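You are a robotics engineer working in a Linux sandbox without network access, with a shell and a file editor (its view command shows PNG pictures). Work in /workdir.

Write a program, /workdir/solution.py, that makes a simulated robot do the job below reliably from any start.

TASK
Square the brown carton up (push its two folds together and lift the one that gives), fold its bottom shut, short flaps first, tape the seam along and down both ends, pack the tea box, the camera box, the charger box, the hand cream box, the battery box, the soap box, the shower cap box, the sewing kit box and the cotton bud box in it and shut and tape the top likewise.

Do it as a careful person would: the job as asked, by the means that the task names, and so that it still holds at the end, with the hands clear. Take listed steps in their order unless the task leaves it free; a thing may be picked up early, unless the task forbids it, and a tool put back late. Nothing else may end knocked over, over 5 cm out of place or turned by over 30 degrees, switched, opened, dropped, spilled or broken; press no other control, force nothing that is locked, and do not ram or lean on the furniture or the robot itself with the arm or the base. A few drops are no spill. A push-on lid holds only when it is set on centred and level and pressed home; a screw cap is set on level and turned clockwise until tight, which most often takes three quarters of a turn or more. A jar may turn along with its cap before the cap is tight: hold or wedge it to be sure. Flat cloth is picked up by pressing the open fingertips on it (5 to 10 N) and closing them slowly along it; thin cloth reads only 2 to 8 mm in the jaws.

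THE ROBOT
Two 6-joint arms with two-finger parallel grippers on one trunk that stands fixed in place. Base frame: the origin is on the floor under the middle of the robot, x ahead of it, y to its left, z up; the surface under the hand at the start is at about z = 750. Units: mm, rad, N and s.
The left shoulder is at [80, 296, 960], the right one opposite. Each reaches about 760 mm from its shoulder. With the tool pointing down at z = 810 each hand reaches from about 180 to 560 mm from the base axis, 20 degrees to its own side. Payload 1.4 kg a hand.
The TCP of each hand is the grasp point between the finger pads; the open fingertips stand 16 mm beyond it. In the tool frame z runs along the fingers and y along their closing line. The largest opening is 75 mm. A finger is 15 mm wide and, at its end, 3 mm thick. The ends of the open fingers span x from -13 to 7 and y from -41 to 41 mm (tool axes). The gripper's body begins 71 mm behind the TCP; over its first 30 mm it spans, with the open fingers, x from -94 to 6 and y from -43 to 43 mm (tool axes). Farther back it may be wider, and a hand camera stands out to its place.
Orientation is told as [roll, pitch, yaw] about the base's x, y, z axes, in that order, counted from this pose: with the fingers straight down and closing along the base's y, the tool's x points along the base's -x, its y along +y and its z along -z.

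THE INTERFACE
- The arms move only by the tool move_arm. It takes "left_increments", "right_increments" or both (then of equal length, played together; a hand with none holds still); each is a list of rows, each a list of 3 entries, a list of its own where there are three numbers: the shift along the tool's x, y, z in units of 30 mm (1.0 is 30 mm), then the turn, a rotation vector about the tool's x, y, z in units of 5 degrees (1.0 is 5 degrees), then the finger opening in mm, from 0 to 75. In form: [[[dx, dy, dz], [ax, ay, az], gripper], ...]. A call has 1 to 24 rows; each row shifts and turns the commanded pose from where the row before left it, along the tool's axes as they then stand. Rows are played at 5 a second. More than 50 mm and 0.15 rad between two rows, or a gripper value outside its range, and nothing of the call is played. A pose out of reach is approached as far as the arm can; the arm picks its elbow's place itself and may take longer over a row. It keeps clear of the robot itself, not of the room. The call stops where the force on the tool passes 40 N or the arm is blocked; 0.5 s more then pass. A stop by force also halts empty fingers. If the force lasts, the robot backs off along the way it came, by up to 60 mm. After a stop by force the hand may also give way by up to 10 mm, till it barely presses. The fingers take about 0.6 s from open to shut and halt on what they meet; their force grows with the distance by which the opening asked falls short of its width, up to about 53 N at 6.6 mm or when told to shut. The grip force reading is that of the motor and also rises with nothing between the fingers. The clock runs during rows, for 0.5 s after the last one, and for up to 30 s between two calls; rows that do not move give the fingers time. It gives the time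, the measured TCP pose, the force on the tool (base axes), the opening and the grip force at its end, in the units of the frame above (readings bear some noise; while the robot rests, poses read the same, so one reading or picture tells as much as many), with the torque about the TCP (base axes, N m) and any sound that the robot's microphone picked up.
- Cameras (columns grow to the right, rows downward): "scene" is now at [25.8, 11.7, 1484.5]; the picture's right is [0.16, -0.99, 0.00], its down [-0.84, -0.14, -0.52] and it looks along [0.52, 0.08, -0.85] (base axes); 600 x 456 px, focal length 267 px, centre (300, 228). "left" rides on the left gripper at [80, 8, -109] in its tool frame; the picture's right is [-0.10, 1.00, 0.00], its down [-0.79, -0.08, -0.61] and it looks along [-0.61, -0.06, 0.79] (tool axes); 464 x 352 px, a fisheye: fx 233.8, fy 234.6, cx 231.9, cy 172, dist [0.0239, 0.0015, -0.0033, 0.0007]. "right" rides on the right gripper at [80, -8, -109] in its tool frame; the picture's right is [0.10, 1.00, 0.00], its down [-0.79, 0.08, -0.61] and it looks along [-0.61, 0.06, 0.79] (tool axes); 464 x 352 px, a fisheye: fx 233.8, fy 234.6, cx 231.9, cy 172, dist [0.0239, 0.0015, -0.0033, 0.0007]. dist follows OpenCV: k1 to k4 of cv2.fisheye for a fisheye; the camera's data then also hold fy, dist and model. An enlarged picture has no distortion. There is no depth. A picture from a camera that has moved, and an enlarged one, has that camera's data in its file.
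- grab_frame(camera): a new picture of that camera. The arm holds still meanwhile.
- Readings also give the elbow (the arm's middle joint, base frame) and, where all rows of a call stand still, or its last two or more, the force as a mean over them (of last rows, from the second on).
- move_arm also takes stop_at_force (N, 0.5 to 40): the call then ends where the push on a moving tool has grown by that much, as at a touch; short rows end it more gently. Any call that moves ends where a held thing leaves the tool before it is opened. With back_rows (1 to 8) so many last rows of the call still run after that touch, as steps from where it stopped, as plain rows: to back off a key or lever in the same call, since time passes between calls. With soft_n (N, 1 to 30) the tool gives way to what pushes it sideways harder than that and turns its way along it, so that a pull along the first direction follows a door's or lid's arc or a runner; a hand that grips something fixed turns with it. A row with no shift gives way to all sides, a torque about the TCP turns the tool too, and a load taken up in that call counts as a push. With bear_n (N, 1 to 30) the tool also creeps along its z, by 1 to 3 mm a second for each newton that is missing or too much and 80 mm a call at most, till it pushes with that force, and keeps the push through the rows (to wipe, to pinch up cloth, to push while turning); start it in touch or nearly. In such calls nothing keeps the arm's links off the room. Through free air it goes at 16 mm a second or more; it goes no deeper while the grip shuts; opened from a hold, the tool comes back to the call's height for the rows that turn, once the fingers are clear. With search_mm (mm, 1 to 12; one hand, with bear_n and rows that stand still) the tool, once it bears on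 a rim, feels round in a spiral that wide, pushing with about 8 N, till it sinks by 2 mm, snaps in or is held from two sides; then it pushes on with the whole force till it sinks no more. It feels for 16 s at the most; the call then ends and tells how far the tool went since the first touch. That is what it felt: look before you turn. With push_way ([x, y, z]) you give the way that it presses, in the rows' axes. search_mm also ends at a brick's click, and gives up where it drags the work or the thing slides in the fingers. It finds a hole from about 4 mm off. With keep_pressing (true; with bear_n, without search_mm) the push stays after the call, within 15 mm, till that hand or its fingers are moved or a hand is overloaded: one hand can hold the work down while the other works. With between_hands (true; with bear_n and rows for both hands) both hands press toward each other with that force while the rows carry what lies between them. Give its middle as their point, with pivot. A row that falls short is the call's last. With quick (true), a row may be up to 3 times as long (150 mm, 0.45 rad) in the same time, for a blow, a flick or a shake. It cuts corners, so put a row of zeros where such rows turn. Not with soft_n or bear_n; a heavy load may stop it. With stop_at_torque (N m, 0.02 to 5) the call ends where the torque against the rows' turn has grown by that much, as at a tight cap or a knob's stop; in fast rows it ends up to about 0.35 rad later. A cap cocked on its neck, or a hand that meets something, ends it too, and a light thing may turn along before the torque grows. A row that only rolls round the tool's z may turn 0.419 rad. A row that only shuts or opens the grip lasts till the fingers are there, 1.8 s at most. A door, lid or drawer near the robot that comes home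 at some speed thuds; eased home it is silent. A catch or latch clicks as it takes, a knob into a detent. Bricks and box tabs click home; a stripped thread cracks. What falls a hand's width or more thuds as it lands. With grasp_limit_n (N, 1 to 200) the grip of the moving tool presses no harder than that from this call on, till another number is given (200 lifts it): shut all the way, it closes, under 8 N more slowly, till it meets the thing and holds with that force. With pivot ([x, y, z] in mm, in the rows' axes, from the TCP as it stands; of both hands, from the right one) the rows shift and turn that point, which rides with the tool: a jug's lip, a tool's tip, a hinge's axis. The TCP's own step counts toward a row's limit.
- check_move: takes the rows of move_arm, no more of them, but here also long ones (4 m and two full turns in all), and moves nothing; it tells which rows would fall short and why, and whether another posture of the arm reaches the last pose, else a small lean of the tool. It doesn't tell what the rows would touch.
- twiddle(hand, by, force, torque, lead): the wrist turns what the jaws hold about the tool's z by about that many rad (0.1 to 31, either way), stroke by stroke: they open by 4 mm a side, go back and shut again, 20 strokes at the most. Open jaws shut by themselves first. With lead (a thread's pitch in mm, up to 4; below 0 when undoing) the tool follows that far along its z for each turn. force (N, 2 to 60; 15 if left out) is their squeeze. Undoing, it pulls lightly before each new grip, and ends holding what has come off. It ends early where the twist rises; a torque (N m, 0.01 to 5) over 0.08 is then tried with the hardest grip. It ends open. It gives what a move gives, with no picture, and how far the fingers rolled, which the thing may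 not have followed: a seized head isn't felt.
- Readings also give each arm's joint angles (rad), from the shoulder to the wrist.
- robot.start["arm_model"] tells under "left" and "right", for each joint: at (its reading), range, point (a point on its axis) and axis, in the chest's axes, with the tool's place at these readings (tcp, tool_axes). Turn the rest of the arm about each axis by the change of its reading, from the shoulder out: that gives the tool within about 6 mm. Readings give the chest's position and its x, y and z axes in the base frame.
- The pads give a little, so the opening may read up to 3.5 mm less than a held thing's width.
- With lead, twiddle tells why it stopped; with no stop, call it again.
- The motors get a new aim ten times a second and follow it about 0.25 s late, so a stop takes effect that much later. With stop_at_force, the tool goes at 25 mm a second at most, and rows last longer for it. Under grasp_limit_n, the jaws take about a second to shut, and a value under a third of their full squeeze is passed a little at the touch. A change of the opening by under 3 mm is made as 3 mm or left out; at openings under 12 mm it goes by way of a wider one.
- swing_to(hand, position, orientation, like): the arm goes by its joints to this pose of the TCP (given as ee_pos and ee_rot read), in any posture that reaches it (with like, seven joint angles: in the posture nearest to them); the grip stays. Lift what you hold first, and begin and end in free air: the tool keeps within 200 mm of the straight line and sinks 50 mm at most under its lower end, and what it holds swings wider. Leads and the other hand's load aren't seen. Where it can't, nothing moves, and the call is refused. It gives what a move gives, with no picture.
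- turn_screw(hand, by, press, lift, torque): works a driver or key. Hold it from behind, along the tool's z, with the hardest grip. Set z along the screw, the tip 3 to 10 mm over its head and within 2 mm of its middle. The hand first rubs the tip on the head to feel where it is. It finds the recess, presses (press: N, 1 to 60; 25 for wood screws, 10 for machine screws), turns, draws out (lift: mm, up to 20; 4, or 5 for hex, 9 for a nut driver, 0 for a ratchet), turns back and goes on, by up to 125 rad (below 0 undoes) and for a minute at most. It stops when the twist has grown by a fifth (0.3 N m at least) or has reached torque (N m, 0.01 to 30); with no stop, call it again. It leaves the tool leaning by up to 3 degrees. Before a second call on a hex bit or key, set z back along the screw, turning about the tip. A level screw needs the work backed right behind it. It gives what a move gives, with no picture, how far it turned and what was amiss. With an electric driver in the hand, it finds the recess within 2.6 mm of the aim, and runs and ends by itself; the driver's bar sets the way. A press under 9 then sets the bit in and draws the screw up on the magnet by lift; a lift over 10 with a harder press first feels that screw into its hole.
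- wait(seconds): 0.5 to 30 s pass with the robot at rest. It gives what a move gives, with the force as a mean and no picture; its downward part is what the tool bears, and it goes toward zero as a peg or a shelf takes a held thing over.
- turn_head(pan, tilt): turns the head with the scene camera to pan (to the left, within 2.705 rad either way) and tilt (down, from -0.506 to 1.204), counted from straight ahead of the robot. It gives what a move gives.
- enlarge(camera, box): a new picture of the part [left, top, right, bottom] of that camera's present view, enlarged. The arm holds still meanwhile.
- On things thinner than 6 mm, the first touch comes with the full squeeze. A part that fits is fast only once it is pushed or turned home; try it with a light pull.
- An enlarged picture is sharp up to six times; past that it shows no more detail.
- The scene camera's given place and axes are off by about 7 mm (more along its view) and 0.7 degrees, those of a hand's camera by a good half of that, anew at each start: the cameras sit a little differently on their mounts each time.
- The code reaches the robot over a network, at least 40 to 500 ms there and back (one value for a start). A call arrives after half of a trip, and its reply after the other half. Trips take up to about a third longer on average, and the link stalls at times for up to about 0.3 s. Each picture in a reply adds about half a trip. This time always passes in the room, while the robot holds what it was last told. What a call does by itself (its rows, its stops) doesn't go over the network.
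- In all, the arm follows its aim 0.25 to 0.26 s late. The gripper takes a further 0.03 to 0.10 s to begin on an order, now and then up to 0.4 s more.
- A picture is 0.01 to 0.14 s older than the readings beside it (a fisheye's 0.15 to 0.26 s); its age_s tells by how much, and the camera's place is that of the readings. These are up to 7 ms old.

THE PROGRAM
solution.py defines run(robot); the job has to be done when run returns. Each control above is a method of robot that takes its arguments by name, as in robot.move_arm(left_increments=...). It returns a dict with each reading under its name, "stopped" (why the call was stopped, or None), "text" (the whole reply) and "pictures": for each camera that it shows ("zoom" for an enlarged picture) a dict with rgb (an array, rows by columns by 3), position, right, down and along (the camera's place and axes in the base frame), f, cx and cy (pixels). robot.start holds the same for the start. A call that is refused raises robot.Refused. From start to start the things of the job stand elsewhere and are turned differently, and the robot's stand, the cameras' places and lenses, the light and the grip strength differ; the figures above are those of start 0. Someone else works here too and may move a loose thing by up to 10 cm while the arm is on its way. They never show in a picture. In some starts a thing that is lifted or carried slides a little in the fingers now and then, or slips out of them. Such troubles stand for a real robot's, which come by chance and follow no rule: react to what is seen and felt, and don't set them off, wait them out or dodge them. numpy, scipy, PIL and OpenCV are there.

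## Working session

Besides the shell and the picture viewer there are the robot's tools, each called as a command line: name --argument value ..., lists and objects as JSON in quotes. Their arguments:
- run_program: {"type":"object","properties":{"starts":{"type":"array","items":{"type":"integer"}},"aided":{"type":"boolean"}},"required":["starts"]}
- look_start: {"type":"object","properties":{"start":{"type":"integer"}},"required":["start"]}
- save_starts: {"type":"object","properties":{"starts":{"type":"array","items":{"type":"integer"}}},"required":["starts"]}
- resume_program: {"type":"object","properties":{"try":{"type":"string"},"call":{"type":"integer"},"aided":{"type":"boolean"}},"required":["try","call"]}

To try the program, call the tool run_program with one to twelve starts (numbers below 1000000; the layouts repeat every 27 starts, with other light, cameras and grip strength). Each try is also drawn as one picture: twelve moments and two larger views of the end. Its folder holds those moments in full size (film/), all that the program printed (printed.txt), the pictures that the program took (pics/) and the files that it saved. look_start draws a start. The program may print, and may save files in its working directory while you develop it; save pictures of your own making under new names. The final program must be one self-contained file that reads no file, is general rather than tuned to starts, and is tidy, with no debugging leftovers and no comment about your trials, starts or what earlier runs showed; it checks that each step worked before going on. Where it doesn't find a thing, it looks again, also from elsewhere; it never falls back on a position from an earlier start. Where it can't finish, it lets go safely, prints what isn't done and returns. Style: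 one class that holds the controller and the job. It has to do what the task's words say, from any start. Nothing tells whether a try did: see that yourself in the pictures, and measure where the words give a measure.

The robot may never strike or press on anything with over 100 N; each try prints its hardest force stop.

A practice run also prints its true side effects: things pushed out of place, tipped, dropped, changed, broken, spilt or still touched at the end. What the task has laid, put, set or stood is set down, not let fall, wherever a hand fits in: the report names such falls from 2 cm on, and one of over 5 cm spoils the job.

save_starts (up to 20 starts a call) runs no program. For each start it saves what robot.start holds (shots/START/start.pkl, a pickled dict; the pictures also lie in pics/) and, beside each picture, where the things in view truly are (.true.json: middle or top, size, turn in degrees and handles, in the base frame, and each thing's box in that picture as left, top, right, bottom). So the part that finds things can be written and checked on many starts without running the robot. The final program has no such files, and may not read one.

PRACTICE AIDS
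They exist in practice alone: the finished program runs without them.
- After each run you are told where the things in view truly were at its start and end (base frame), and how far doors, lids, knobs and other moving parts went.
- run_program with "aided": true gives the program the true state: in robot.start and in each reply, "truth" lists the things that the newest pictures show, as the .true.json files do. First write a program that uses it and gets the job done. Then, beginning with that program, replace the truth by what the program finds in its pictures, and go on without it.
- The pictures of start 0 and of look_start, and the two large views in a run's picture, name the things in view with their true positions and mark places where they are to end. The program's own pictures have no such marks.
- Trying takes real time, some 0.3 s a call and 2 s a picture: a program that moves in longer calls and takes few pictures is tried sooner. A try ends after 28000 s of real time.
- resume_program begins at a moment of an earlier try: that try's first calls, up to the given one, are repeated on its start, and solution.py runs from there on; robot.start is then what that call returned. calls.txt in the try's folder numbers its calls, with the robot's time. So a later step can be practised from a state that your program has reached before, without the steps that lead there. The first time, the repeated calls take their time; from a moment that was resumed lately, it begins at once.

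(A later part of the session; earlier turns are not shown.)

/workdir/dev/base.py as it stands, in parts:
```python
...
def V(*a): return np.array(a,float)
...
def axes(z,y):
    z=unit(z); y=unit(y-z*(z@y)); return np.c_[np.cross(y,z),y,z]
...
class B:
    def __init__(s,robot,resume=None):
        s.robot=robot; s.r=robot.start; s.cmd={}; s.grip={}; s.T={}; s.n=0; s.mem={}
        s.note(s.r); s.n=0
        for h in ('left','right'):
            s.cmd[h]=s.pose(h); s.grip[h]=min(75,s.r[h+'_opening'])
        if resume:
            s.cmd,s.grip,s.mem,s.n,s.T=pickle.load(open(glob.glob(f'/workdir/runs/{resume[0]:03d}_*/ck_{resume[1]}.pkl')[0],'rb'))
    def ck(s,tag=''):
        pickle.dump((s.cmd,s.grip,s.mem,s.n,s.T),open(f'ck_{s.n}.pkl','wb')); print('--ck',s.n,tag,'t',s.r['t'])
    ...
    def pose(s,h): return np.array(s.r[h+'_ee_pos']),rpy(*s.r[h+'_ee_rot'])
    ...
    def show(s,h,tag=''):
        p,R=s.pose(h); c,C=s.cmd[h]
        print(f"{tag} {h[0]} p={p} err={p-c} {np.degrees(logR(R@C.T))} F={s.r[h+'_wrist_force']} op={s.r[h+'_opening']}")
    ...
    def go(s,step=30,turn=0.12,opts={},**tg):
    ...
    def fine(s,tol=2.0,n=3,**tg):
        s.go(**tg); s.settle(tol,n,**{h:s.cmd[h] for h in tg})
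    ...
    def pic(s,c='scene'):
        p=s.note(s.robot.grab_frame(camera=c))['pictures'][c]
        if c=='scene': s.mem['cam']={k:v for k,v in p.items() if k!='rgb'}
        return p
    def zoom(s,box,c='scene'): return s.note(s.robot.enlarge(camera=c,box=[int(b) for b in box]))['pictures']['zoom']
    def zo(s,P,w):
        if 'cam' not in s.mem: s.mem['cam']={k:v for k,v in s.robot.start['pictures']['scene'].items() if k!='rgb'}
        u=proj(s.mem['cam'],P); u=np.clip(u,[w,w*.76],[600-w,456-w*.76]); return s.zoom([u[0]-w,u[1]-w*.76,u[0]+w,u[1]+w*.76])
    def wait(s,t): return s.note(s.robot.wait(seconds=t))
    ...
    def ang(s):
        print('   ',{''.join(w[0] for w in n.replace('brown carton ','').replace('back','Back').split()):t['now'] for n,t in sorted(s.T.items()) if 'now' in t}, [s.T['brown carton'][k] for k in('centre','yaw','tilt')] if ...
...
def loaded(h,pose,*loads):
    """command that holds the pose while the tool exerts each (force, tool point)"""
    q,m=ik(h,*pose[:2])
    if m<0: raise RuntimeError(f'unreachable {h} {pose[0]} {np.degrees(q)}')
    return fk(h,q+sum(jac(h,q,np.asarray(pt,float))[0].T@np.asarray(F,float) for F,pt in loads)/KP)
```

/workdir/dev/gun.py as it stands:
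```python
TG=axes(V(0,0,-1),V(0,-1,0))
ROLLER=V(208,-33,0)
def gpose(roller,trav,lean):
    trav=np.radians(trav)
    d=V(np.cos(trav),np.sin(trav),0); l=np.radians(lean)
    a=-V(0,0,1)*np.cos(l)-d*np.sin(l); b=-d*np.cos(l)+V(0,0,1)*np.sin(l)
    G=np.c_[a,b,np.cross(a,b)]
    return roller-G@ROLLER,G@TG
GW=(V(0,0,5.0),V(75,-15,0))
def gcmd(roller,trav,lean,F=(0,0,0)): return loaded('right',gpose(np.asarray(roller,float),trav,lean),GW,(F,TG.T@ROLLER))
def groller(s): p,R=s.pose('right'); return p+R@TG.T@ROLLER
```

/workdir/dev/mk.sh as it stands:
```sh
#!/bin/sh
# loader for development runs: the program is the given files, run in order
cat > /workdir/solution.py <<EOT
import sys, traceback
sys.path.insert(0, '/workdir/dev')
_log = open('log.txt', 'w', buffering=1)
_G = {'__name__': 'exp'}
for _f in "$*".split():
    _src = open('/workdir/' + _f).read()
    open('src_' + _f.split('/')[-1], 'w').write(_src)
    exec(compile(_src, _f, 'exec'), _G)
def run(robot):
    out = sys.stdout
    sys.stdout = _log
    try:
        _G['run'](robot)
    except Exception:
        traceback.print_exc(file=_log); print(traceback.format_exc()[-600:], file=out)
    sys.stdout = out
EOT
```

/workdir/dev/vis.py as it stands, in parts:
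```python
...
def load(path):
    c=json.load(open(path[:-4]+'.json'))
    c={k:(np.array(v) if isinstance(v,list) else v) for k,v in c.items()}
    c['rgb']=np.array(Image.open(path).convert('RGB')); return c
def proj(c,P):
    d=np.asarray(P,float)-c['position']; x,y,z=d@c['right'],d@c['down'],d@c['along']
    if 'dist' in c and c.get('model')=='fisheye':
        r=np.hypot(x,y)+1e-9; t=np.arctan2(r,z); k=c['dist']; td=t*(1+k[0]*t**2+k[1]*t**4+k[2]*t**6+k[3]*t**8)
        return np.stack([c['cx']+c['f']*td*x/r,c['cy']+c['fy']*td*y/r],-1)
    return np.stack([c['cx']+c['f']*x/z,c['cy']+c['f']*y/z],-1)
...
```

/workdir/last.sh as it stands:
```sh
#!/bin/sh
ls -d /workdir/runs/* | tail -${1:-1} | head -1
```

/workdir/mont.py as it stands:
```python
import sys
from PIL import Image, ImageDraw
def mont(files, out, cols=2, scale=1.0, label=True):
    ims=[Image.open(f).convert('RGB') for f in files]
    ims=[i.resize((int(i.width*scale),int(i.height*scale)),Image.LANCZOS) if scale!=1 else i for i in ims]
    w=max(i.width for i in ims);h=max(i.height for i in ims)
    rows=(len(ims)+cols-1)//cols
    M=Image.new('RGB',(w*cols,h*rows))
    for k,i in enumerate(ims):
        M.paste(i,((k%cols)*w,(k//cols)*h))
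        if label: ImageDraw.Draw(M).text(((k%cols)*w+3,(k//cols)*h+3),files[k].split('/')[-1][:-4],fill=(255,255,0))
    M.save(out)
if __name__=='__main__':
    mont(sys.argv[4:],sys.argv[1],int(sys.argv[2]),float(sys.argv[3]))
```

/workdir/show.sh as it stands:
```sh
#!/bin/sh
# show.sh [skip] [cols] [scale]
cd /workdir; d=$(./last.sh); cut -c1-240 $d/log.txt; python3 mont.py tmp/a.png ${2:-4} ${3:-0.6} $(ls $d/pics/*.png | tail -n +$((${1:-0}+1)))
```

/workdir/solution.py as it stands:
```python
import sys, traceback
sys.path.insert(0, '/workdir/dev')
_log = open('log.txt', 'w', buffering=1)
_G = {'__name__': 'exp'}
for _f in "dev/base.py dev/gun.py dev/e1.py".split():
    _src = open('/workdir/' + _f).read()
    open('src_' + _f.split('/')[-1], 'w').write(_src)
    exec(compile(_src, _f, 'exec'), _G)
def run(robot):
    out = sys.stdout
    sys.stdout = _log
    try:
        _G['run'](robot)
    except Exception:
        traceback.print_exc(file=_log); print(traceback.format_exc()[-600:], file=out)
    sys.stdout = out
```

resume_program --try "runs/019_start1" --call 8 --aided true

```text
start 1: the program ran to its end; ended at 25 s after 5 calls; force stops 0; side effects: post carton is still touched; post carton right is still touched; picture: runs/020_start1/film.png
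truly, at the start (base frame, mm): brown carton middle [470.0, -60.0, 752.0], turned -90.0 degrees; tea box middle [409.0, 318.0, 773.0], turned -147.0 degrees; brown carton inside top [425.0, -60.0, 838.0], turned -90.0 degrees; camera box middle [517.0, 304.0, 772.0], turned 94.0 degrees; charger box middle [616.0, 211.0, 767.0], turned -134.0 degrees; hand cream box middle [540.0, 130.0, 768.0], turned -87.0 degrees; battery box middle [711.0, -104.0, 764.0], turned -3.0 degrees; soap box middle [449.0, 214.0, 762.0], turned 11.0 degrees; shower cap box middle [713.0, 95.0, 762.0], turned -14.0 degrees; sewing kit box middle [340.0, 221.0, 760.0], turned 140.0 degrees; cotton bud box middle [660.0, -239.0, 761.0], turned 65.0 degrees; blue tape gun middle [488.0, -461.0, 779.0], turned 2.0 degrees; brown carton back bottom flap middle [376.0, -230.0, 762.0], turned to 0.0 degrees (shut 90.0, open 0.0); brown carton left bottom flap middle [380.0, -25.0, 759.0], turned to 0.0 degrees (shut 90.0, open 0.0); brown carton left wall middle [470.0, -25.0, 759.0], turned to 2.0 degrees (shut 90.0, open 0.0); brown carton front bottom flap middle [376.0, -60.0, 752.0], turned to 0.0 degrees (shut 90.0, open 0.0)
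truly, at the end (base frame, mm): brown carton middle [469.0, -49.0, 753.0], turned -92.0 degrees; tea box middle [409.0, 318.0, 773.0], turned -147.0 degrees; brown carton inside top [424.0, -47.0, 839.0], turned -92.0 degrees; camera box middle [517.0, 304.0, 772.0], turned 94.0 degrees; charger box middle [616.0, 211.0, 767.0], turned -134.0 degrees; hand cream box middle [540.0, 130.0, 768.0], turned -87.0 degrees; battery box middle [711.0, -104.0, 764.0], turned -3.0 degrees; soap box middle [449.0, 214.0, 762.0], turned 11.0 degrees; shower cap box middle [713.0, 95.0, 762.0], turned -14.0 degrees; sewing kit box middle [340.0, 221.0, 760.0], turned 140.0 degrees; cotton bud box middle [660.0, -239.0, 761.0], turned 65.0 degrees; brown carton left wall middle [470.0, -14.0, 759.0], turned to 2.0 degrees (shut 90.0, open 0.0); brown carton right wall middle [463.0, -254.0, 757.0], turned to 2.0 degrees (shut 90.0, open 0.0); brown carton right bottom flap middle [373.0, -251.0, 757.0], turned to -0.0 degrees (shut 90.0, open 0.0); brown carton left bottom flap middle [380.0, -11.0, 759.0], turned to 0.0 degrees (shut 90.0, open 0.0); brown carton back wall middle [464.0, -218.0, 764.0], turned to 178.0 degrees (shut 90.0, open 0.0)
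truly, parts that move: brown carton back bottom flap turns from 90 (shut) to 0 (open) degrees: 0 at the start, 0 to 0 on the way, 0 at the end; brown carton left bottom flap turns from 90 (shut) to 0 (open) degrees: 0 at the start, 0 to 0 on the way, 0 at the end; brown carton left wall turns from 90 (shut) to 0 (open) degrees: 2 at the start, 2 to 2 on the way, 2 at the end; brown carton front bottom flap turns from 90 (shut) to 0 (open) degrees: 0 at the start, 0 to 0 on the way, 0 at the end; brown carton left top flap turns from 90 (shut) to 0 (open) degrees: 0 at the start, 0 to 0 on the way, 0 at the end; brown carton back wall turns from 90 (shut) to 0 (open) degrees: 178 at the start, 178 to 178 on the way, 178 at the end; brown carton right wall turns from 90 (shut) to 0 (open) degrees: 2 at the start, 2 to 2 on the way, 2 at the end; brown carton right bottom flap turns from 90 (shut) to 0 (open) degrees: -0 at the start, -0 to -0 on the way, -0 at the end
Traceback (most recent call last):
  File "solution.py", line 13, in run
    _G['run'](robot)
    ~~~~~~~~~^^^^^^^
  File "dev/e1.py", line 20, in run
  File "dev/base.py", line 108, in zo
KeyError: 'scene'
```

```bash
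cd /workdir; ./show.sh
```

```text
 l p=[463.8  76.  764.2] err=[11.  51.1 23.6] [7.3 0.5 3.1] F=[-5.3, 16.8, 13.4] op=0.0
 r p=[ 453.9 -339.2  770.7] err=[ 24.1 -89.4 -16.6] [-21.   -6.   -2.5] F=[-2.8, -18.5, 3.1] op=0.0
    {'Bbf': 0.0, 'Bw': 178.0, 'fbf': 0.0, 'lbf': 0.0, 'ltf': 0.0, 'lw': 2.0, 'rbf': -0.0, 'rw': 2.0} [[470.0, -49.0, 752.0], -91.0, 0]
--ck 12  t 24.0
 r p=[ 449.1 -339.6  774.5] err=[ 21.9 -87.3 -36.3] [-21.   -5.7  -2.1] F=[-0.7, -18.5, -2.8] op=0.0
Traceback (most recent call last):
  File "solution.py", line 13, in run
    _G['run'](robot)
    ~~~~~~~~~^^^^^^^
  File "dev/e1.py", line 20, in run
  File "dev/base.py", line 108, in zo
KeyError: 'scene'
```

```bash
cd /workdir; python3 - <<'E'
s=open('dev/base.py').read()
s=s.replace("""        if 'cam' not in s.mem: s.mem['cam']={k:v for k,v in s.robot.start['pictures']['scene'].items() if k!='rgb'}
""","""        if 'cam' not in s.mem: s.pic()
""")
s=s.replace("""        if resume:
""","""        if 'scene' in s.r['pictures']: s.mem['cam']={k:v for k,v in s.r['pictures']['scene'].items() if k!='rgb'}
        if resume:
""")
open('dev/base.py','w').write(s)
E
```

```text
(no output)
```

resume_program --try "runs/019_start1" --call 8 --aided true

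```text
start 1: the program ran to its end; ended at 31 s after 15 calls; force stops 0; side effects: post carton right is still touched; post carton left is still touched; picture: runs/021_start1/film.png
truly, at the start (base frame, mm): brown carton middle [470.0, -60.0, 752.0], turned -90.0 degrees; tea box middle [409.0, 318.0, 773.0], turned -147.0 degrees; brown carton inside top [425.0, -60.0, 838.0], turned -90.0 degrees; camera box middle [517.0, 304.0, 772.0], turned 94.0 degrees; charger box middle [616.0, 211.0, 767.0], turned -134.0 degrees; hand cream box middle [540.0, 130.0, 768.0], turned -87.0 degrees; battery box middle [711.0, -104.0, 764.0], turned -3.0 degrees; soap box middle [449.0, 214.0, 762.0], turned 11.0 degrees; shower cap box middle [713.0, 95.0, 762.0], turned -14.0 degrees; sewing kit box middle [340.0, 221.0, 760.0], turned 140.0 degrees; cotton bud box middle [660.0, -239.0, 761.0], turned 65.0 degrees; blue tape gun middle [488.0, -461.0, 779.0], turned 2.0 degrees; brown carton back bottom flap middle [376.0, -230.0, 762.0], turned to 0.0 degrees (shut 90.0, open 0.0); brown carton left bottom flap middle [380.0, -25.0, 759.0], turned to 0.0 degrees (shut 90.0, open 0.0); brown carton left wall middle [470.0, -25.0, 759.0], turned to 2.0 degrees (shut 90.0, open 0.0); brown carton front bottom flap middle [376.0, -60.0, 752.0], turned to 0.0 degrees (shut 90.0, open 0.0)
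truly, at the end (base frame, mm): brown carton middle [485.0, -40.0, 795.0], turned -84.0 degrees; tea box middle [409.0, 318.0, 773.0], turned -147.0 degrees; brown carton inside top [437.0, -14.0, 876.0], turned -84.0 degrees; camera box middle [517.0, 304.0, 772.0], turned 94.0 degrees; charger box middle [616.0, 211.0, 767.0], turned -134.0 degrees; hand cream box middle [540.0, 130.0, 768.0], turned -87.0 degrees; battery box middle [711.0, -104.0, 764.0], turned -3.0 degrees; soap box middle [449.0, 214.0, 762.0], turned 11.0 degrees; shower cap box middle [713.0, 95.0, 762.0], turned -14.0 degrees; sewing kit box middle [340.0, 221.0, 760.0], turned 140.0 degrees; cotton bud box middle [660.0, -239.0, 761.0], turned 65.0 degrees; brown carton left wall middle [481.0, -5.0, 788.0], turned to 2.0 degrees (shut 90.0, open 0.0); brown carton right wall middle [505.0, -230.0, 871.0], turned to 2.0 degrees (shut 90.0, open 0.0); brown carton left bottom flap middle [392.0, -15.0, 789.0], turned to 0.0 degrees (shut 90.0, open 0.0); brown carton right bottom flap middle [416.0, -239.0, 871.0], turned to -0.0 degrees (shut 90.0, open 0.0); brown carton back wall middle [501.0, -194.0, 864.0], turned to 178.0 degrees (shut 90.0, open 0.0)
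truly, parts that move: brown carton back bottom flap turns from 90 (shut) to 0 (open) degrees: 0 at the start, 0 to 0 on the way, 0 at the end; brown carton left bottom flap turns from 90 (shut) to 0 (open) degrees: 0 at the start, 0 to 0 on the way, 0 at the end; brown carton left wall turns from 90 (shut) to 0 (open) degrees: 2 at the start, 2 to 2 on the way, 2 at the end; brown carton front bottom flap turns from 90 (shut) to 0 (open) degrees: 0 at the start, 0 to 0 on the way, 0 at the end; brown carton right wall turns from 90 (shut) to 0 (open) degrees: 2 at the start, 2 to 2 on the way, 2 at the end; brown carton right bottom flap turns from 90 (shut) to 0 (open) degrees: -0 at the start, -0 to -0 on the way, -0 at the end; brown carton back wall turns from 90 (shut) to 0 (open) degrees: 178 at the start, 178 to 178 on the way, 178 at the end; brown carton left top flap turns from 90 (shut) to 0 (open) degrees: 0 at the start, 0 to 0 on the way, 0 at the end
```

```bash
cd /workdir; ./show.sh
```

```text
 l p=[463.8  76.  764.2] err=[11.  51.1 23.6] [7.3 0.5 3.1] F=[-5.3, 16.8, 13.4] op=0.0
 r p=[ 453.9 -339.2  770.7] err=[ 24.1 -89.4 -16.6] [-21.   -6.   -2.5] F=[-2.8, -18.5, 3.1] op=0.0
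    {'Bbf': 0.0, 'Bw': 178.0, 'fbf': 0.0, 'lbf': 0.0, 'ltf': 0.0, 'lw': 2.0, 'rbf': -0.0, 'rw': 2.0} [[470.0, -49.0, 752.0], -91.0, 0]
--ck 12  t 24.0
 r p=[ 449.1 -339.6  774.5] err=[ 21.9 -87.3 -36.3] [-21.   -5.7  -2.1] F=[-0.7, -18.5, -2.8] op=0.0
    {'Bw': 178.0, 'lbf': 0.0, 'lw': 2.0, 'rbf': -0.0, 'rw': 2.0} [[469.0, -49.0, 753.0], -92.0, 0]
 r p=[ 444.4 -338.2  798.3] err=[ 19.6 -84.2 -30.8] [-20.2  -5.5  -1.8] F=[-5.0, -15.7, -0.3] op=0.0
    {'Bw': 178.0, 'lbf': 0.0, 'lw': 2.0, 'rbf': -0.0, 'rw': 2.0} [[467.0, -49.0, 760.0], -92.0, 4]
 r p=[ 441.  -337.2  817.2] err=[ 10.5 -72.8 -27.1] [-16.6  -3.2  -1.4] F=[-1.1, -15.3, -0.4] op=0.0
    {'Bw': 178.0, 'lbf': 0.0, 'lw': 2.0, 'rbf': -0.0, 'rw': 2.0} [[466.0, -48.0, 765.0], -93.0, 6]
 r p=[ 460.7 -330.   863.1] err=[ 14.8 -60.6 -15.9] [-12.1  -3.7  -2.8] F=[-0.4, -13.3, -0.1] op=0.0
    {'Bw': 178.0, 'lbf': 0.0, 'lw': 2.0, 'rbf': -0.0, 'rw': 2.0} [[472.0, -46.0, 779.0], -90.0, 13]
 r p=[ 498.2 -307.6  917.5] err=[ 41.4 -92.    2.7] [-16.8 -10.1  -7.8] F=[0.9, -18.5, 5.2] op=0.0
    {'Bw': 178.0, 'lbf': 0.0, 'lw': 2.0, 'rbf': -0.0, 'rw': 2.0} [[485.0, -40.0, 795.0], -84.0, 21]
--ck 23  t 31.2
```

View /workdir/tmp/a.png

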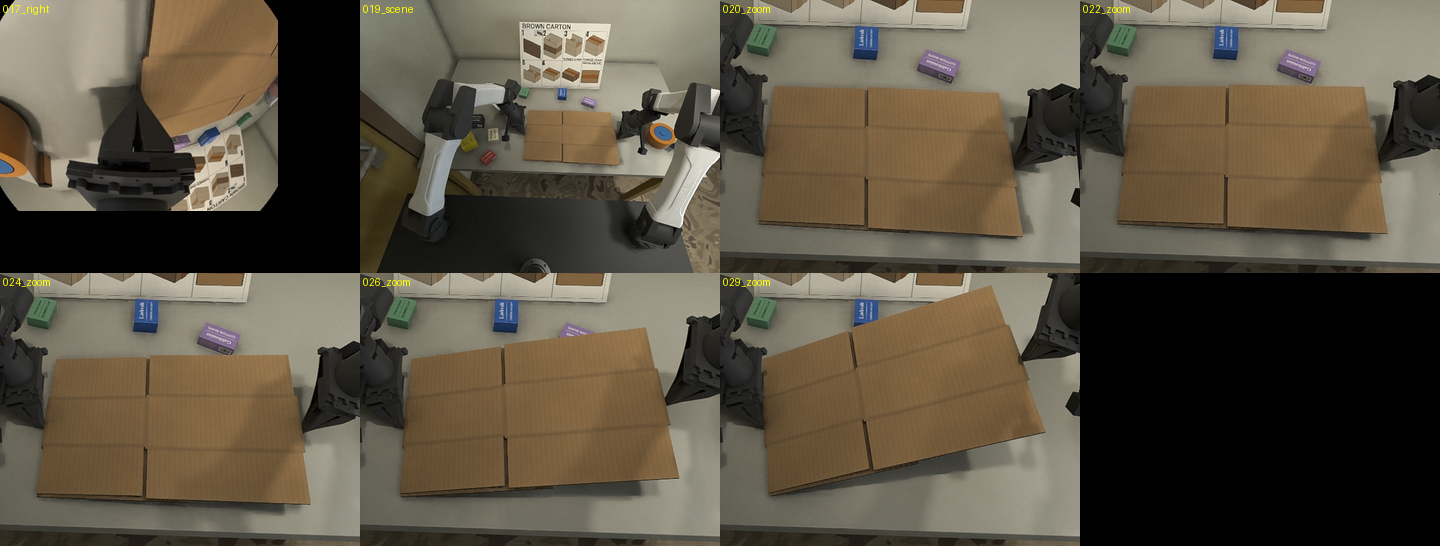

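```bash
cd /workdir; cat > tmp/t.py <<'E'
import json,glob,numpy as np
T={}
for f in glob.glob('shots/1/pics/*.true.json')+glob.glob('shots/28/pics/*.true.json'):
    for t in json.load(open(f))['things']: T.setdefault(t['name'],t)
uv=lambda p:(-60-p[1],p[0]-470,p[2]-750)
for n,t in T.items():
    if 'pivot' in t: print(n,uv(t['centre']),uv(t['pivot']),t['axis'],[uv(h) for h in t.get('handles',[])])
E
python3 tmp/t.py
cat > dev/e1.py <<'E'
def run(robot):
    s=B(robot,(19,8))
    P=lambda a,b,c: V(470+b,-60-a,750+c)
    s.go(right=(s.cmd['right'][0]+V(0,-40,100),None,75),left=(s.cmd['left'][0]+V(0,40,130),None,75))
    s.pic()
    for u in (-120,50,290):
        for v in (-90,0): s.zo(P(u,v,8),32)
    R=deg(0,0,0)
    s.fine(left=(P(-120,-100,50),deg(0,-10,0)),right=(P(290,-100,50),R))
    for h,u in (('left',-120),('right',290)):
        c=s.pic(h)
        for v in (-135,-60):
            x=proj(c,P(u,v,5)); print(x); s.zoom([x[0]-50,max(0,x[1]-38),x[0]+50,max(0,x[1]-38)+76],h)
E
```

```text
brown carton back bottom flap (170.0, -94.0, 12.0) (170.0, -51.0, 12.0) [0.0, -1.0, 0.0] [(209.0, -129.0, 12.0)]
brown carton left bottom flap (-35.0, -90.0, 9.0) (-35.0, -47.0, 9.0) [0.0, -1.0, 0.03] [(-8.0, -125.0, 10.0)]
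brown carton left wall (-35.0, 0.0, 9.0) (50.0, 0.0, 10.0) [-1.0, 0.0, 0.0] []
brown carton front bottom flap (0.0, -94.0, 2.0) (0.0, -51.0, 2.0) [0.0, 1.0, 0.0] [(-39.0, -129.0, 2.0)]
brown carton back wall (170.0, 0.0, 12.0) (290.0, 0.0, 10.0) [-1.0, 0.0, 0.0] []
brown carton left top flap (-35.0, 90.0, 9.0) (-35.0, 47.0, 9.0) [0.0, 1.0, -0.03] [(-35.0, 125.0, 9.0)]
```

resume_program --try "runs/019_start1" --call 8 --aided true

```text
start 1: the program ran to its end; ended at 24 s after 17 calls; force stops 0; side effects: none; picture: runs/022_start1/film.png
truly, at the start (base frame, mm): brown carton middle [470.0, -60.0, 752.0], turned -90.0 degrees; tea box middle [409.0, 318.0, 773.0], turned -147.0 degrees; brown carton inside top [425.0, -60.0, 838.0], turned -90.0 degrees; camera box middle [517.0, 304.0, 772.0], turned 94.0 degrees; charger box middle [616.0, 211.0, 767.0], turned -134.0 degrees; hand cream box middle [540.0, 130.0, 768.0], turned -87.0 degrees; battery box middle [711.0, -104.0, 764.0], turned -3.0 degrees; soap box middle [449.0, 214.0, 762.0], turned 11.0 degrees; shower cap box middle [713.0, 95.0, 762.0], turned -14.0 degrees; sewing kit box middle [340.0, 221.0, 760.0], turned 140.0 degrees; cotton bud box middle [660.0, -239.0, 761.0], turned 65.0 degrees; blue tape gun middle [488.0, -461.0, 779.0], turned 2.0 degrees; brown carton back bottom flap middle [376.0, -230.0, 762.0], turned to 0.0 degrees (shut 90.0, open 0.0); brown carton left bottom flap middle [380.0, -25.0, 759.0], turned to 0.0 degrees (shut 90.0, open 0.0); brown carton left wall middle [470.0, -25.0, 759.0], turned to 2.0 degrees (shut 90.0, open 0.0); brown carton front bottom flap middle [376.0, -60.0, 752.0], turned to 0.0 degrees (shut 90.0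, open 0.0)
truly, at the end (base frame, mm): brown carton middle [470.0, -65.0, 752.0], turned -90.0 degrees; tea box middle [409.0, 318.0, 773.0], turned -147.0 degrees; brown carton inside top [425.0, -65.0, 838.0], turned -90.0 degrees; camera box middle [517.0, 304.0, 772.0], turned 94.0 degrees; charger box middle [616.0, 211.0, 767.0], turned -134.0 degrees; hand cream box middle [540.0, 130.0, 768.0], turned -87.0 degrees; battery box middle [711.0, -104.0, 764.0], turned -3.0 degrees; soap box middle [449.0, 214.0, 762.0], turned 11.0 degrees; shower cap box middle [713.0, 95.0, 762.0], turned -14.0 degrees; sewing kit box middle [340.0, 221.0, 760.0], turned 140.0 degrees; cotton bud box middle [660.0, -239.0, 761.0], turned 65.0 degrees; brown carton left bottom flap middle [380.0, -30.0, 759.0], turned to 0.0 degrees (shut 90.0, open 0.0); brown carton back bottom flap middle [376.0, -235.0, 762.0], turned to 0.0 degrees (shut 90.0, open 0.0); brown carton front bottom flap middle [376.0, -66.0, 752.0], turned to 0.0 degrees (shut 90.0, open 0.0); brown carton left wall middle [470.0, -30.0, 759.0], turned to 2.0 degrees (shut 90.0, open 0.0); brown carton back wall middle [470.0, -235.0, 762.0], turned to 178.0 degrees (shut 90.0, open 0.0)
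truly, parts that move: brown carton back bottom flap turns from 90 (shut) to 0 (open) degrees: 0 at the start, 0 to 0 on the way, 0 at the end; brown carton left bottom flap turns from 90 (shut) to 0 (open) degrees: 0 at the start, 0 to 0 on the way, 0 at the end; brown carton left wall turns from 90 (shut) to 0 (open) degrees: 2 at the start, 2 to 2 on the way, 2 at the end; brown carton front bottom flap turns from 90 (shut) to 0 (open) degrees: 0 at the start, 0 to 0 on the way, 0 at the end; brown carton right wall turns from 90 (shut) to 0 (open) degrees: 2 at the start, 2 to 2 on the way, 2 at the end; brown carton right bottom flap turns from 90 (shut) to 0 (open) degrees: -0 at the start, -0 to -0 on the way, -0 at the end; brown carton back wall turns from 90 (shut) to 0 (open) degrees: 178 at the start, 178 to 178 on the way, 178 at the end
```

```bash
cd /workdir; ./show.sh 1
```

```text
[224.4  78.5]
[234.7 162.6]
[237.6  85.3]
[227.7 173.8]
```

View /workdir/tmp/a.png

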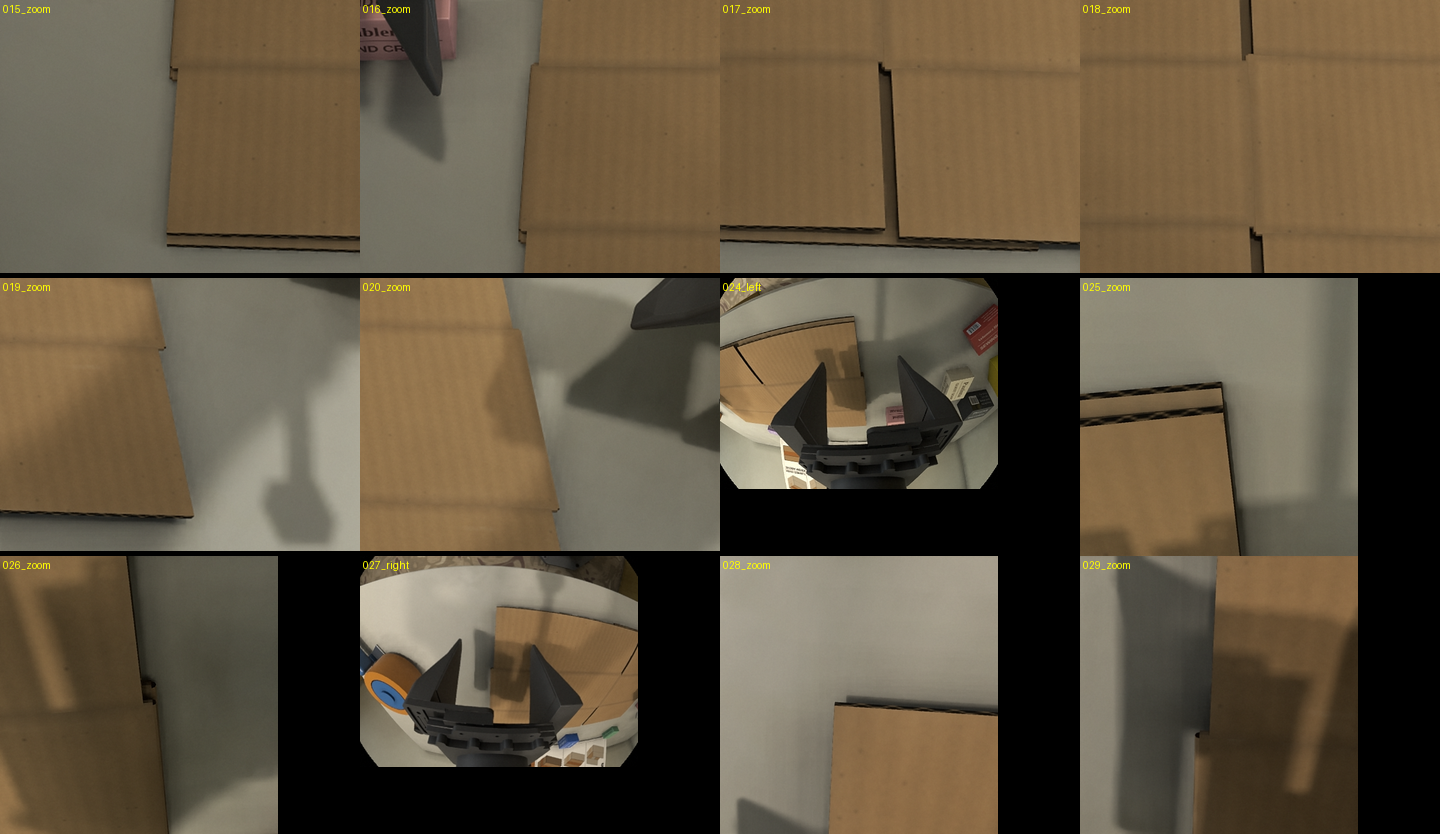

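```bash
cd /workdir
cat > dev/e1.py <<'E'
def frame(s):
    t=s.T['brown carton']; y=np.radians(t['yaw']); u=V(np.cos(y),np.sin(y),0); v=np.cross(Z,u)
    O=V(*t['centre'][:2],750)
    return O,u,v,lambda a,b,c: O+a*u+b*v+c*Z
def run(robot):
    s=B(robot,(19,8))
    O,u,v,P=frame(s); W=-78
    RL=axes(u*np.sin(.3)-Z*np.cos(.3),-u)
    def RR(e): e=np.radians(e); return axes(-u*np.cos(e)-Z*np.sin(e)+.2*v,-u*np.sin(e)+Z*np.cos(e))
    def rc(th,e,F,r=170):
        t=np.radians(th); return loaded('right',tip(P(115+r*np.cos(t),W,r*np.sin(t)),RR(e)),(F,V(0,0,17)))
    s.go(right=[(s.cmd['right'][0]+V(0,-10,50),),tip(P(310,W,25),RR(66))+(0,)],left=[tip(P(-135,0,30),RL),tip(P(-135,W,25),RL)])
    LS=lambda f,x=-124: loaded('left',tip(P(x,W,0),RL),(-10*Z+f*u,V(0,0,17)))
    s.go(step=8,right=rc(0,66,-3*Z,190),left=LS(0,-130))
    s.go(step=10,right=rc(0,66,-14*u-Z),left=LS(11))
    s.show('left');s.show('right'); s.pic(); s.ang(); s.ck()
    for th,F in ((12,14),(22,14),(35,12),(55,7),(85,3)):
        t=np.radians(th)
        s.go(step=10,right=rc(th,66-th*.15,-F*(u*np.cos(t)+Z*np.sin(t))),left=LS(.7*F*np.cos(t)))
        s.show('right'); s.zo(P(80,0,50),110); s.ang()
    s.ck()
E
```

```text
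(no output)
```

resume_program --try "runs/019_start1" --call 8 --aided true

```text
start 1: the program ran to its end; ended at 32 s after 14 calls; force stops 0; side effects: post carton right bottom is still touched; post carton left bottom is still touched; picture: runs/023_start1/film.png
truly, at the start (base frame, mm): brown carton middle [470.0, -60.0, 752.0], turned -90.0 degrees; tea box middle [409.0, 318.0, 773.0], turned -147.0 degrees; brown carton inside top [425.0, -60.0, 838.0], turned -90.0 degrees; camera box middle [517.0, 304.0, 772.0], turned 94.0 degrees; charger box middle [616.0, 211.0, 767.0], turned -134.0 degrees; hand cream box middle [540.0, 130.0, 768.0], turned -87.0 degrees; battery box middle [711.0, -104.0, 764.0], turned -3.0 degrees; soap box middle [449.0, 214.0, 762.0], turned 11.0 degrees; shower cap box middle [713.0, 95.0, 762.0], turned -14.0 degrees; sewing kit box middle [340.0, 221.0, 760.0], turned 140.0 degrees; cotton bud box middle [660.0, -239.0, 761.0], turned 65.0 degrees; blue tape gun middle [488.0, -461.0, 779.0], turned 2.0 degrees; brown carton back bottom flap middle [376.0, -230.0, 762.0], turned to 0.0 degrees (shut 90.0, open 0.0); brown carton left bottom flap middle [380.0, -25.0, 759.0], turned to 0.0 degrees (shut 90.0, open 0.0); brown carton left wall middle [470.0, -25.0, 759.0], turned to 2.0 degrees (shut 90.0, open 0.0); brown carton front bottom flap middle [376.0, -60.0, 752.0], turned to 0.0 degrees (shut 90.0, open 0.0)
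truly, at the end (base frame, mm): brown carton middle [498.0, -18.0, 797.0], turned -83.0 degrees; tea box middle [409.0, 318.0, 773.0], turned -147.0 degrees; brown carton inside top [449.0, 9.0, 877.0], turned -83.0 degrees; camera box middle [517.0, 304.0, 772.0], turned 94.0 degrees; charger box middle [616.0, 211.0, 767.0], turned -134.0 degrees; hand cream box middle [540.0, 133.0, 768.0], turned -88.0 degrees; battery box middle [711.0, -104.0, 764.0], turned -3.0 degrees; soap box middle [449.0, 214.0, 762.0], turned 11.0 degrees; shower cap box middle [713.0, 95.0, 762.0], turned -14.0 degrees; sewing kit box middle [340.0, 221.0, 760.0], turned 140.0 degrees; cotton bud box middle [660.0, -239.0, 761.0], turned 65.0 degrees; brown carton left bottom flap middle [404.0, 6.0, 790.0], turned to 0.5 degrees (shut 90.0, open 0.0); brown carton right bottom flap middle [430.0, -216.0, 877.0], turned to -0.6 degrees (shut 90.0, open 0.0); brown carton front bottom flap middle [405.0, -29.0, 797.0], turned to -0.2 degrees (shut 90.0, open 0.0); brown carton back bottom flap middle [422.0, -181.0, 870.0], turned to -0.0 degrees (shut 90.0, open 0.0); brown carton left wall middle [494.0, 17.0, 790.0], turned to 2.0 degrees (shut 90.0, open 0.0)
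truly, parts that move: brown carton back bottom flap turns from 90 (shut) to 0 (open) degrees: 0 at the start, 0 to 0 on the way, -0 at the end; brown carton left bottom flap turns from 90 (shut) to 0 (open) degrees: 0 at the start, 0 to 0.5 on the way, 0.5 at the end; brown carton left wall turns from 90 (shut) to 0 (open) degrees: 2 at the start, 2 to 2 on the way, 2 at the end; brown carton front bottom flap turns from 90 (shut) to 0 (open) degrees: 0 at the start, -0.2 to 0 on the way, -0.2 at the end; brown carton right wall turns from 90 (shut) to 0 (open) degrees: 2 at the start, 2 to 2 on the way, 2 at the end; brown carton right bottom flap turns from 90 (shut) to 0 (open) degrees: -0 at the start, -0.6 to 0.3 on the way, -0.6 at the end; brown carton back wall turns from 90 (shut) to 0 (open) degrees: 178 at the start, 178 to 178 on the way, 178 at the end
```

```bash
cd /workdir; ./show.sh 1 3
```

```text
 l p=[387.1  84.6 765.1] err=[-4.6 54.5  5.1] [9.5 2.3 1.4] F=[-4.9, 15.9, 10.9] op=0.0
 r p=[ 375.6 -331.2  769.4] err=[ 12.  -42.1 -11.7] [-8.9 -3.8 -0.1] F=[1.6, -13.7, 0.0] op=0.0
    {'Bbf': 0.0, 'Bw': 178.0, 'fbf': -0.0, 'lbf': 0.0, 'ltf': 0.0, 'lw': 2.0, 'rbf': -0.1, 'rw': 2.0} [[478.0, -43.0, 752.0], -94.0, 0]
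--ck 12  t 23.8
 r p=[ 374.  -330.5  793.9] err=[  9.9 -40.2 -18.5] [-9.5 -4.  -0.1] F=[0.6, -11.1, -2.9] op=0.0
    {'Bbf': 0.0, 'fbf': -0.0, 'lbf': 0.0, 'rbf': 0.3, 'rw': 2.0} [[477.0, -43.0, 759.0], -94.0, 3]
 r p=[ 374.4 -328.8  816.1] err=[  9.6 -39.6 -18.2] [-9.2 -3.6  0.2] F=[-0.2, -11.3, -0.9] op=0.0
    {'Bbf': -0.0, 'fbf': -0.1, 'lbf': 0.2, 'rbf': 0.3, 'rw': 2.0} [[477.0, -43.0, 765.0], -94.0, 6]
 r p=[ 376.8 -324.5  843.3] err=[  6.8 -35.7 -15.5] [-8.  -2.5 -0. ] F=[0.2, -9.2, -2.1] op=0.0
    {'Bbf': -0.0, 'fbf': -0.1, 'lbf': 0.4, 'rbf': 0.3, 'rw': 2.0} [[478.0, -42.0, 773.0], -94.0, 10]
 r p=[ 392.8 -313.7  882.4] err=[ 13.1 -40.5 -11.4] [-9.  -3.7 -1. ] F=[2.1, -11.4, 0.8] op=0.0
    {'Bbf': -0.0, 'fbf': -0.1, 'lbf': 0.4, 'rbf': 0.3, 'rw': 2.0} [[483.0, -36.0, 785.0], -91.0, 16]
 r p=[ 437.6 -289.3  924.1] err=[ 52.1 -85.8   0.3] [-18.1 -12.8  -6.8] F=[5.4, -22.2, 7.7] op=0.0
    {'Bbf': -0.0, 'fbf': -0.2, 'lbf': 0.5, 'rbf': -0.6, 'rw': 2.0} [[498.0, -18.0, 797.0], -83.0, 22]
--ck 22  t 31.6
```

View /workdir/tmp/a.png

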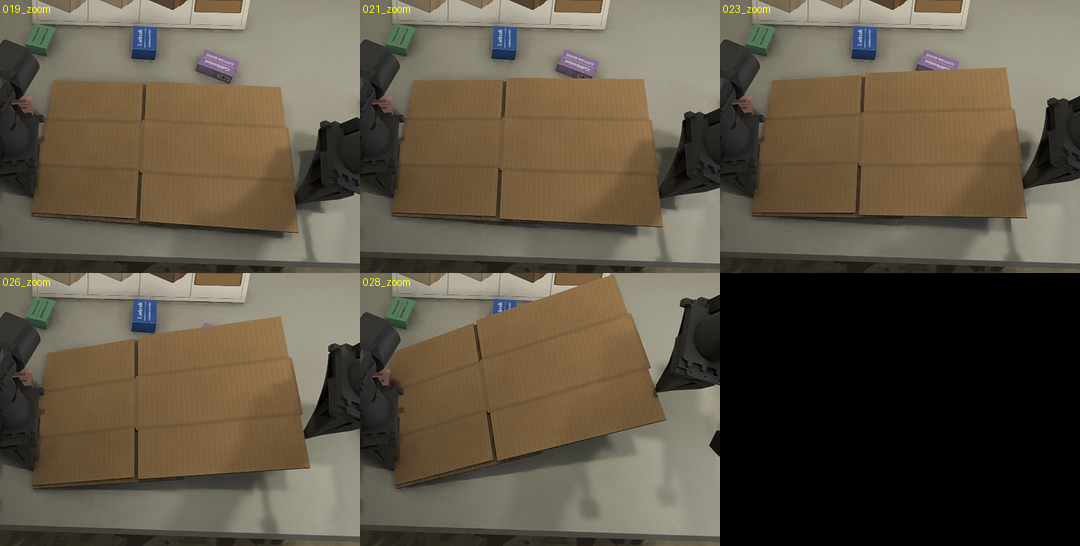

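```bash
cd /workdir; cat >> dev/base.py <<'E'
def frame(s):
    t=s.T['brown carton']; y=np.radians(t['yaw']); u=V(np.cos(y),np.sin(y),0); v=np.cross(Z,u)
    O=V(*t['centre'][:2],750)
    return O,u,v,lambda a,b,c: O+a*u+b*v+c*Z
E
cat > dev/e1.py <<'E'
def run(robot):
    s=B(robot,(19,8)); W=-15
    s.go(right=(s.cmd['right'][0]+V(0,-20,50),),left=(s.cmd['left'][0]+V(0,10,50),))
    for ll,lo,rl,ro in ((45,0,20,0),(45,0,45,8),(30,0,45,8),(35,0,5,0),(35,0,45,0),(35,0,35,12)):
        s.pic(); O,u,v,P=frame(s)
        def hand(h,lean,o,x,z,F):
            e=np.radians(lean); d=u if h=='left' else -u
            y=d*np.cos(e)+Z*np.sin(e); R=axes(d*np.sin(e)-Z*np.cos(e)+.35*v,y*(-1 if h=='left' else 1))
            lead=P(x,W,z+(6+o)*np.sin(e)); pt=R.T@(y*(3+o/2))+V(0,0,17)
            return loaded(h,(lead-R@pt,R),(F,pt))+(o,)
        s.go(left=hand('left',ll,lo,-135,25,0*Z),right=hand('right',rl,ro,305,25,0*Z))
        s.go(step=8,left=hand('left',ll,lo,-128,0,-7*Z),right=hand('right',rl,ro,300,0,-3*Z))
        s.go(step=8,left=hand('left',ll,lo,-120,0,-7*Z+6*u),right=hand('right',rl,ro,290,0,-2*Z-6*u))
        print('cfg',ll,lo,rl,ro,'z',s.pose('left')[0][2],s.pose('right')[0][2],end=' ')
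        for F in (6,10,15,21):
            s.go(step=10,left=hand('left',ll,lo,-120,0,-7*Z+F*u),right=hand('right',rl,ro,290,35,-F*u))
            s.T.pop('brown carton left wall',0); s.T.pop('brown carton right wall',0); s.pic()
            th=(s.T.get('brown carton left wall') or s.T.get('brown carton right wall'))['now']
            print(f"| F={-s.r['right_wrist_force'][1]} th={th} tilt={s.T['brown carton']['tilt']} lean={np.degrees(s.r['left_ee_rot'][0]):.0f},{np.degrees(s.r['right_ee_rot'][0]):.0f}",end=' ')
            if th>4: break
        print()
        s.go(step=15,left=[hand('left',ll,lo,-120,0,-3*Z+3*u),hand('left',ll,lo,-140,25,0*Z)],right=[hand('right',rl,ro,290,0,-3*u),hand('right',rl,ro,320,25,0*Z)])
E
```

```text
(no output)
```

resume_program --try "runs/019_start1" --call 8 --aided true

```text
start 1: the program ran to its end; ended at 100 s after 75 calls; force stops 2, the hardest at 40 N; side effects: none; picture: runs/024_start1/film.png
truly, at the start (base frame, mm): brown carton middle [470.0, -60.0, 752.0], turned -90.0 degrees; tea box middle [409.0, 318.0, 773.0], turned -147.0 degrees; brown carton inside top [425.0, -60.0, 838.0], turned -90.0 degrees; camera box middle [517.0, 304.0, 772.0], turned 94.0 degrees; charger box middle [616.0, 211.0, 767.0], turned -134.0 degrees; hand cream box middle [540.0, 130.0, 768.0], turned -87.0 degrees; battery box middle [711.0, -104.0, 764.0], turned -3.0 degrees; soap box middle [449.0, 214.0, 762.0], turned 11.0 degrees; shower cap box middle [713.0, 95.0, 762.0], turned -14.0 degrees; sewing kit box middle [340.0, 221.0, 760.0], turned 140.0 degrees; cotton bud box middle [660.0, -239.0, 761.0], turned 65.0 degrees; blue tape gun middle [488.0, -461.0, 779.0], turned 2.0 degrees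; brown carton back bottom flap middle [376.0, -230.0, 762.0], turned to 0.0 degrees (shut 90.0, open 0.0); brown carton left bottom flap middle [380.0, -25.0, 759.0], turned to 0.0 degrees (shut 90.0, open 0.0); brown carton left wall middle [470.0, -25.0, 759.0], turned to 2.0 degrees (shut 90.0, open 0.0); brown carton front bottom flap middle [376.0, -60.0, 752.0], turned to 0.0 degrees (shut 90.0, open 0.0)
truly, at the end (base frame, mm): brown carton middle [470.0, -44.0, 752.0], turned -85.0 degrees; tea box middle [409.0, 318.0, 773.0], turned -147.0 degrees; brown carton inside top [425.0, -48.0, 838.0], turned -85.0 degrees; camera box middle [517.0, 304.0, 772.0], turned 94.0 degrees; charger box middle [616.0, 211.0, 767.0], turned -134.0 degrees; hand cream box middle [540.0, 130.0, 768.0], turned -87.0 degrees; battery box middle [711.0, -104.0, 764.0], turned -3.0 degrees; soap box middle [449.0, 214.0, 762.0], turned 11.0 degrees; shower cap box middle [713.0, 95.0, 762.0], turned -14.0 degrees; sewing kit box middle [340.0, 221.0, 760.0], turned 140.0 degrees; cotton bud box middle [660.0, -239.0, 761.0], turned 65.0 degrees; brown carton left wall middle [467.0, -9.0, 759.0], turned to 2.0 degrees (shut 90.0, open 0.0); brown carton left bottom flap middle [377.0, -16.0, 759.0], turned to 0.1 degrees (shut 90.0, open 0.0); brown carton right wall middle [487.0, -248.0, 755.0], turned to 2.0 degrees (shut 90.0, open 0.0); brown carton right bottom flap middle [397.0, -256.0, 755.0], turned to 0.0 degrees (shut 90.0, open 0.0); brown carton left top flap middle [557.0, -1.0, 759.0], turned to 0.1 degrees (shut 90.0, open 0.0)
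truly, parts that move: brown carton back bottom flap turns from 90 (shut) to 0 (open) degrees: 0 at the start, 0 to 0.2 on the way, 0.2 at the end; brown carton left bottom flap turns from 90 (shut) to 0 (open) degrees: 0 at the start, 0 to 0.1 on the way, 0.1 at the end; brown carton left wall turns from 90 (shut) to 0 (open) degrees: 2 at the start, 2 to 13.1 on the way, 2 at the end; brown carton front bottom flap turns from 90 (shut) to 0 (open) degrees: 0 at the start, 0 to 0.2 on the way, 0.2 at the end; brown carton right wall turns from 90 (shut) to 0 (open) degrees: 2 at the start, 2 to 13.1 on the way, 2 at the end; brown carton right bottom flap turns from 90 (shut) to 0 (open) degrees: -0 at the start, -0 to 0.1 on the way, 0 at the end; brown carton back wall turns from 90 (shut) to 0 (open) degrees: 178 at the start, 166.9 to 178 on the way, 168.8 at the end; brown carton left top flap turns from 90 (shut) to 0 (open) degrees: 0 at the start, 0 to 0.1 on the way, 0.1 at the end
```

```bash
cd /workdir; cat $(./last.sh)/log.txt
```

```text
cfg 45 0 20 0 z 756.3 768.2 | F=2.4 th=2.0 tilt=3 lean=-44,24 | F=5.2 th=2.0 tilt=4 lean=-44,25 | F=13.2 th=2.0 tilt=4 lean=-45,25 | F=19.4 th=2.0 tilt=4 lean=-45,25 
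cfg 45 0 45 8 z 756.3 769.1 | F=0.8 th=2.0 tilt=4 lean=-44,48 | F=9.2 th=2.0 tilt=4 lean=-44,49 | F=14.2 th=13.1 tilt=0 lean=-45,49 
cfg 30 0 45 8 z 760.0 768.9 | F=0.8 th=2.0 tilt=0 lean=-28,50 | F=1.0 th=2.0 tilt=0 lean=-34,54 | F=1.0 th=2.0 tilt=0 lean=-39,58 | F=-0.4 th=2.0 tilt=0 lean=-45,62 
STOP stopped in row 6 (left hand): the force on the tool passed its limit at 40 N (the readings are from after the stop); the commanded pose is now the measured one
STOP stopped in row 6 (left hand): the force on the tool passed its limit at 40 N (the readings are from after the stop); the commanded pose is now the measured one
cfg 35 0 5 0 z 758.3 768.9 | F=2.2 th=2.0 tilt=2 lean=-34,10 | F=6.2 th=2.0 tilt=2 lean=-34,10 | F=11.2 th=2.0 tilt=2 lean=-34,10 | F=17.8 th=8.5 tilt=0 lean=-35,10 
cfg 35 0 45 0 z 758.4 765.2 | F=0.5 th=2.0 tilt=3 lean=-33,50 | F=6.5 th=2.0 tilt=4 lean=-34,50 | F=11.7 th=2.0 tilt=4 lean=-34,50 | F=17.6 th=2.0 tilt=5 lean=-35,50 
STOP stopped in row 6 (left hand): the force on the tool passed its limit at 40 N (the readings are from after the stop); the commanded pose is now the measured one
STOP stopped in row 6 (left hand): the force on the tool passed its limit at 40 N (the readings are from after the stop); the commanded pose is now the measured one
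cfg 35 0 35 12 z 758.6 771.4 | F=3.2 th=2.0 tilt=3 lean=-34,38 | F=8.1 th=2.0 tilt=4 lean=-35,38 | F=13.2 th=11.2 tilt=0 lean=-35,39 
```

```bash
cd /workdir
cat > dev/sq.py <<'E'
def edge(P,u,v,h,lean,o,x,z,F,W=-10,k=.35):
    e=np.radians(lean); d=u if h=='left' else -u
    y=d*np.cos(e)+Z*np.sin(e); R=axes(d*np.sin(e)-Z*np.cos(e)+k*v,y*(-1 if h=='left' else 1))
    lead=P(x,W,z+(6+o)*np.sin(e)); pt=R.T@(y*(3+o/2))+V(0,0,17)
    return loaded(h,(lead-R@pt,R),(F,pt))+(o,)
E
cat > dev/e1.py <<'E'
def run(robot):
    s=B(robot,(19,8))
    s.go(right=(s.cmd['right'][0]+V(0,-20,50),),left=(s.cmd['left'][0]+V(0,10,50),))
    s.pic(); O,u,v,P=frame(s)
    L=lambda x,z,F,l=40: edge(P,u,v,'left',l,0,x,z,F); Rr=lambda x,z,F,l=37: edge(P,u,v,'right',l,10,x,z,F)
    s.go(left=L(-135,25,0*Z),right=Rr(305,25,0*Z))
    s.go(step=8,left=L(-128,0,-7*Z),right=Rr(300,0,-3*Z))
    s.go(step=10,left=L(-120,0,-7*Z+13*u),right=Rr(290,0,-2*Z-14*u)); s.show('left'); s.show('right')
    def arc(th,F,r=170,f=0):
        t=np.radians(th); w=u*np.cos(t)+Z*np.sin(t)
        return Rr(120+r*np.cos(t),r*np.sin(t)-6,-F*w+f*np.cross(w,v)*1,37-th*.1)
    print(np.cross(u,v))
    for th,F in ((14,17),(30,14),(55,8),(80,6),(98,6)):
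        t=np.radians(th)
        s.go(step=10,right=arc(th,F),left=L(-120,0,-7*Z+max(F*np.cos(t),0)*u,40+th*.1))
        s.show('right')
        if th>14: s.zo(P(60,0,70),110); s.ang()
    s.ck()
    s.go(left=[L(-200,60,0*Z,50),L(-280,150,0*Z,40)])
    for th in (115,135):
        s.go(step=10,right=arc(th,7)); s.show('right'); s.zo(P(0,0,70),110); s.ang()
    s.ck()
    s.go(step=10,right=[arc(th,3) for th in (120,105,90)]); s.zo(P(0,0,70),110); s.ang()
    s.go(step=10,right=(s.cmd['right'][0]+V(0,-90,40),)); s.zo(P(0,0,70),110); s.ang()
    s.wait(8); s.zo(P(0,0,70),110); s.ang(); s.ck()
E
dev/mk.sh dev/base.py dev/gun.py dev/sq.py dev/e1.py
```

```text
(no output)
```

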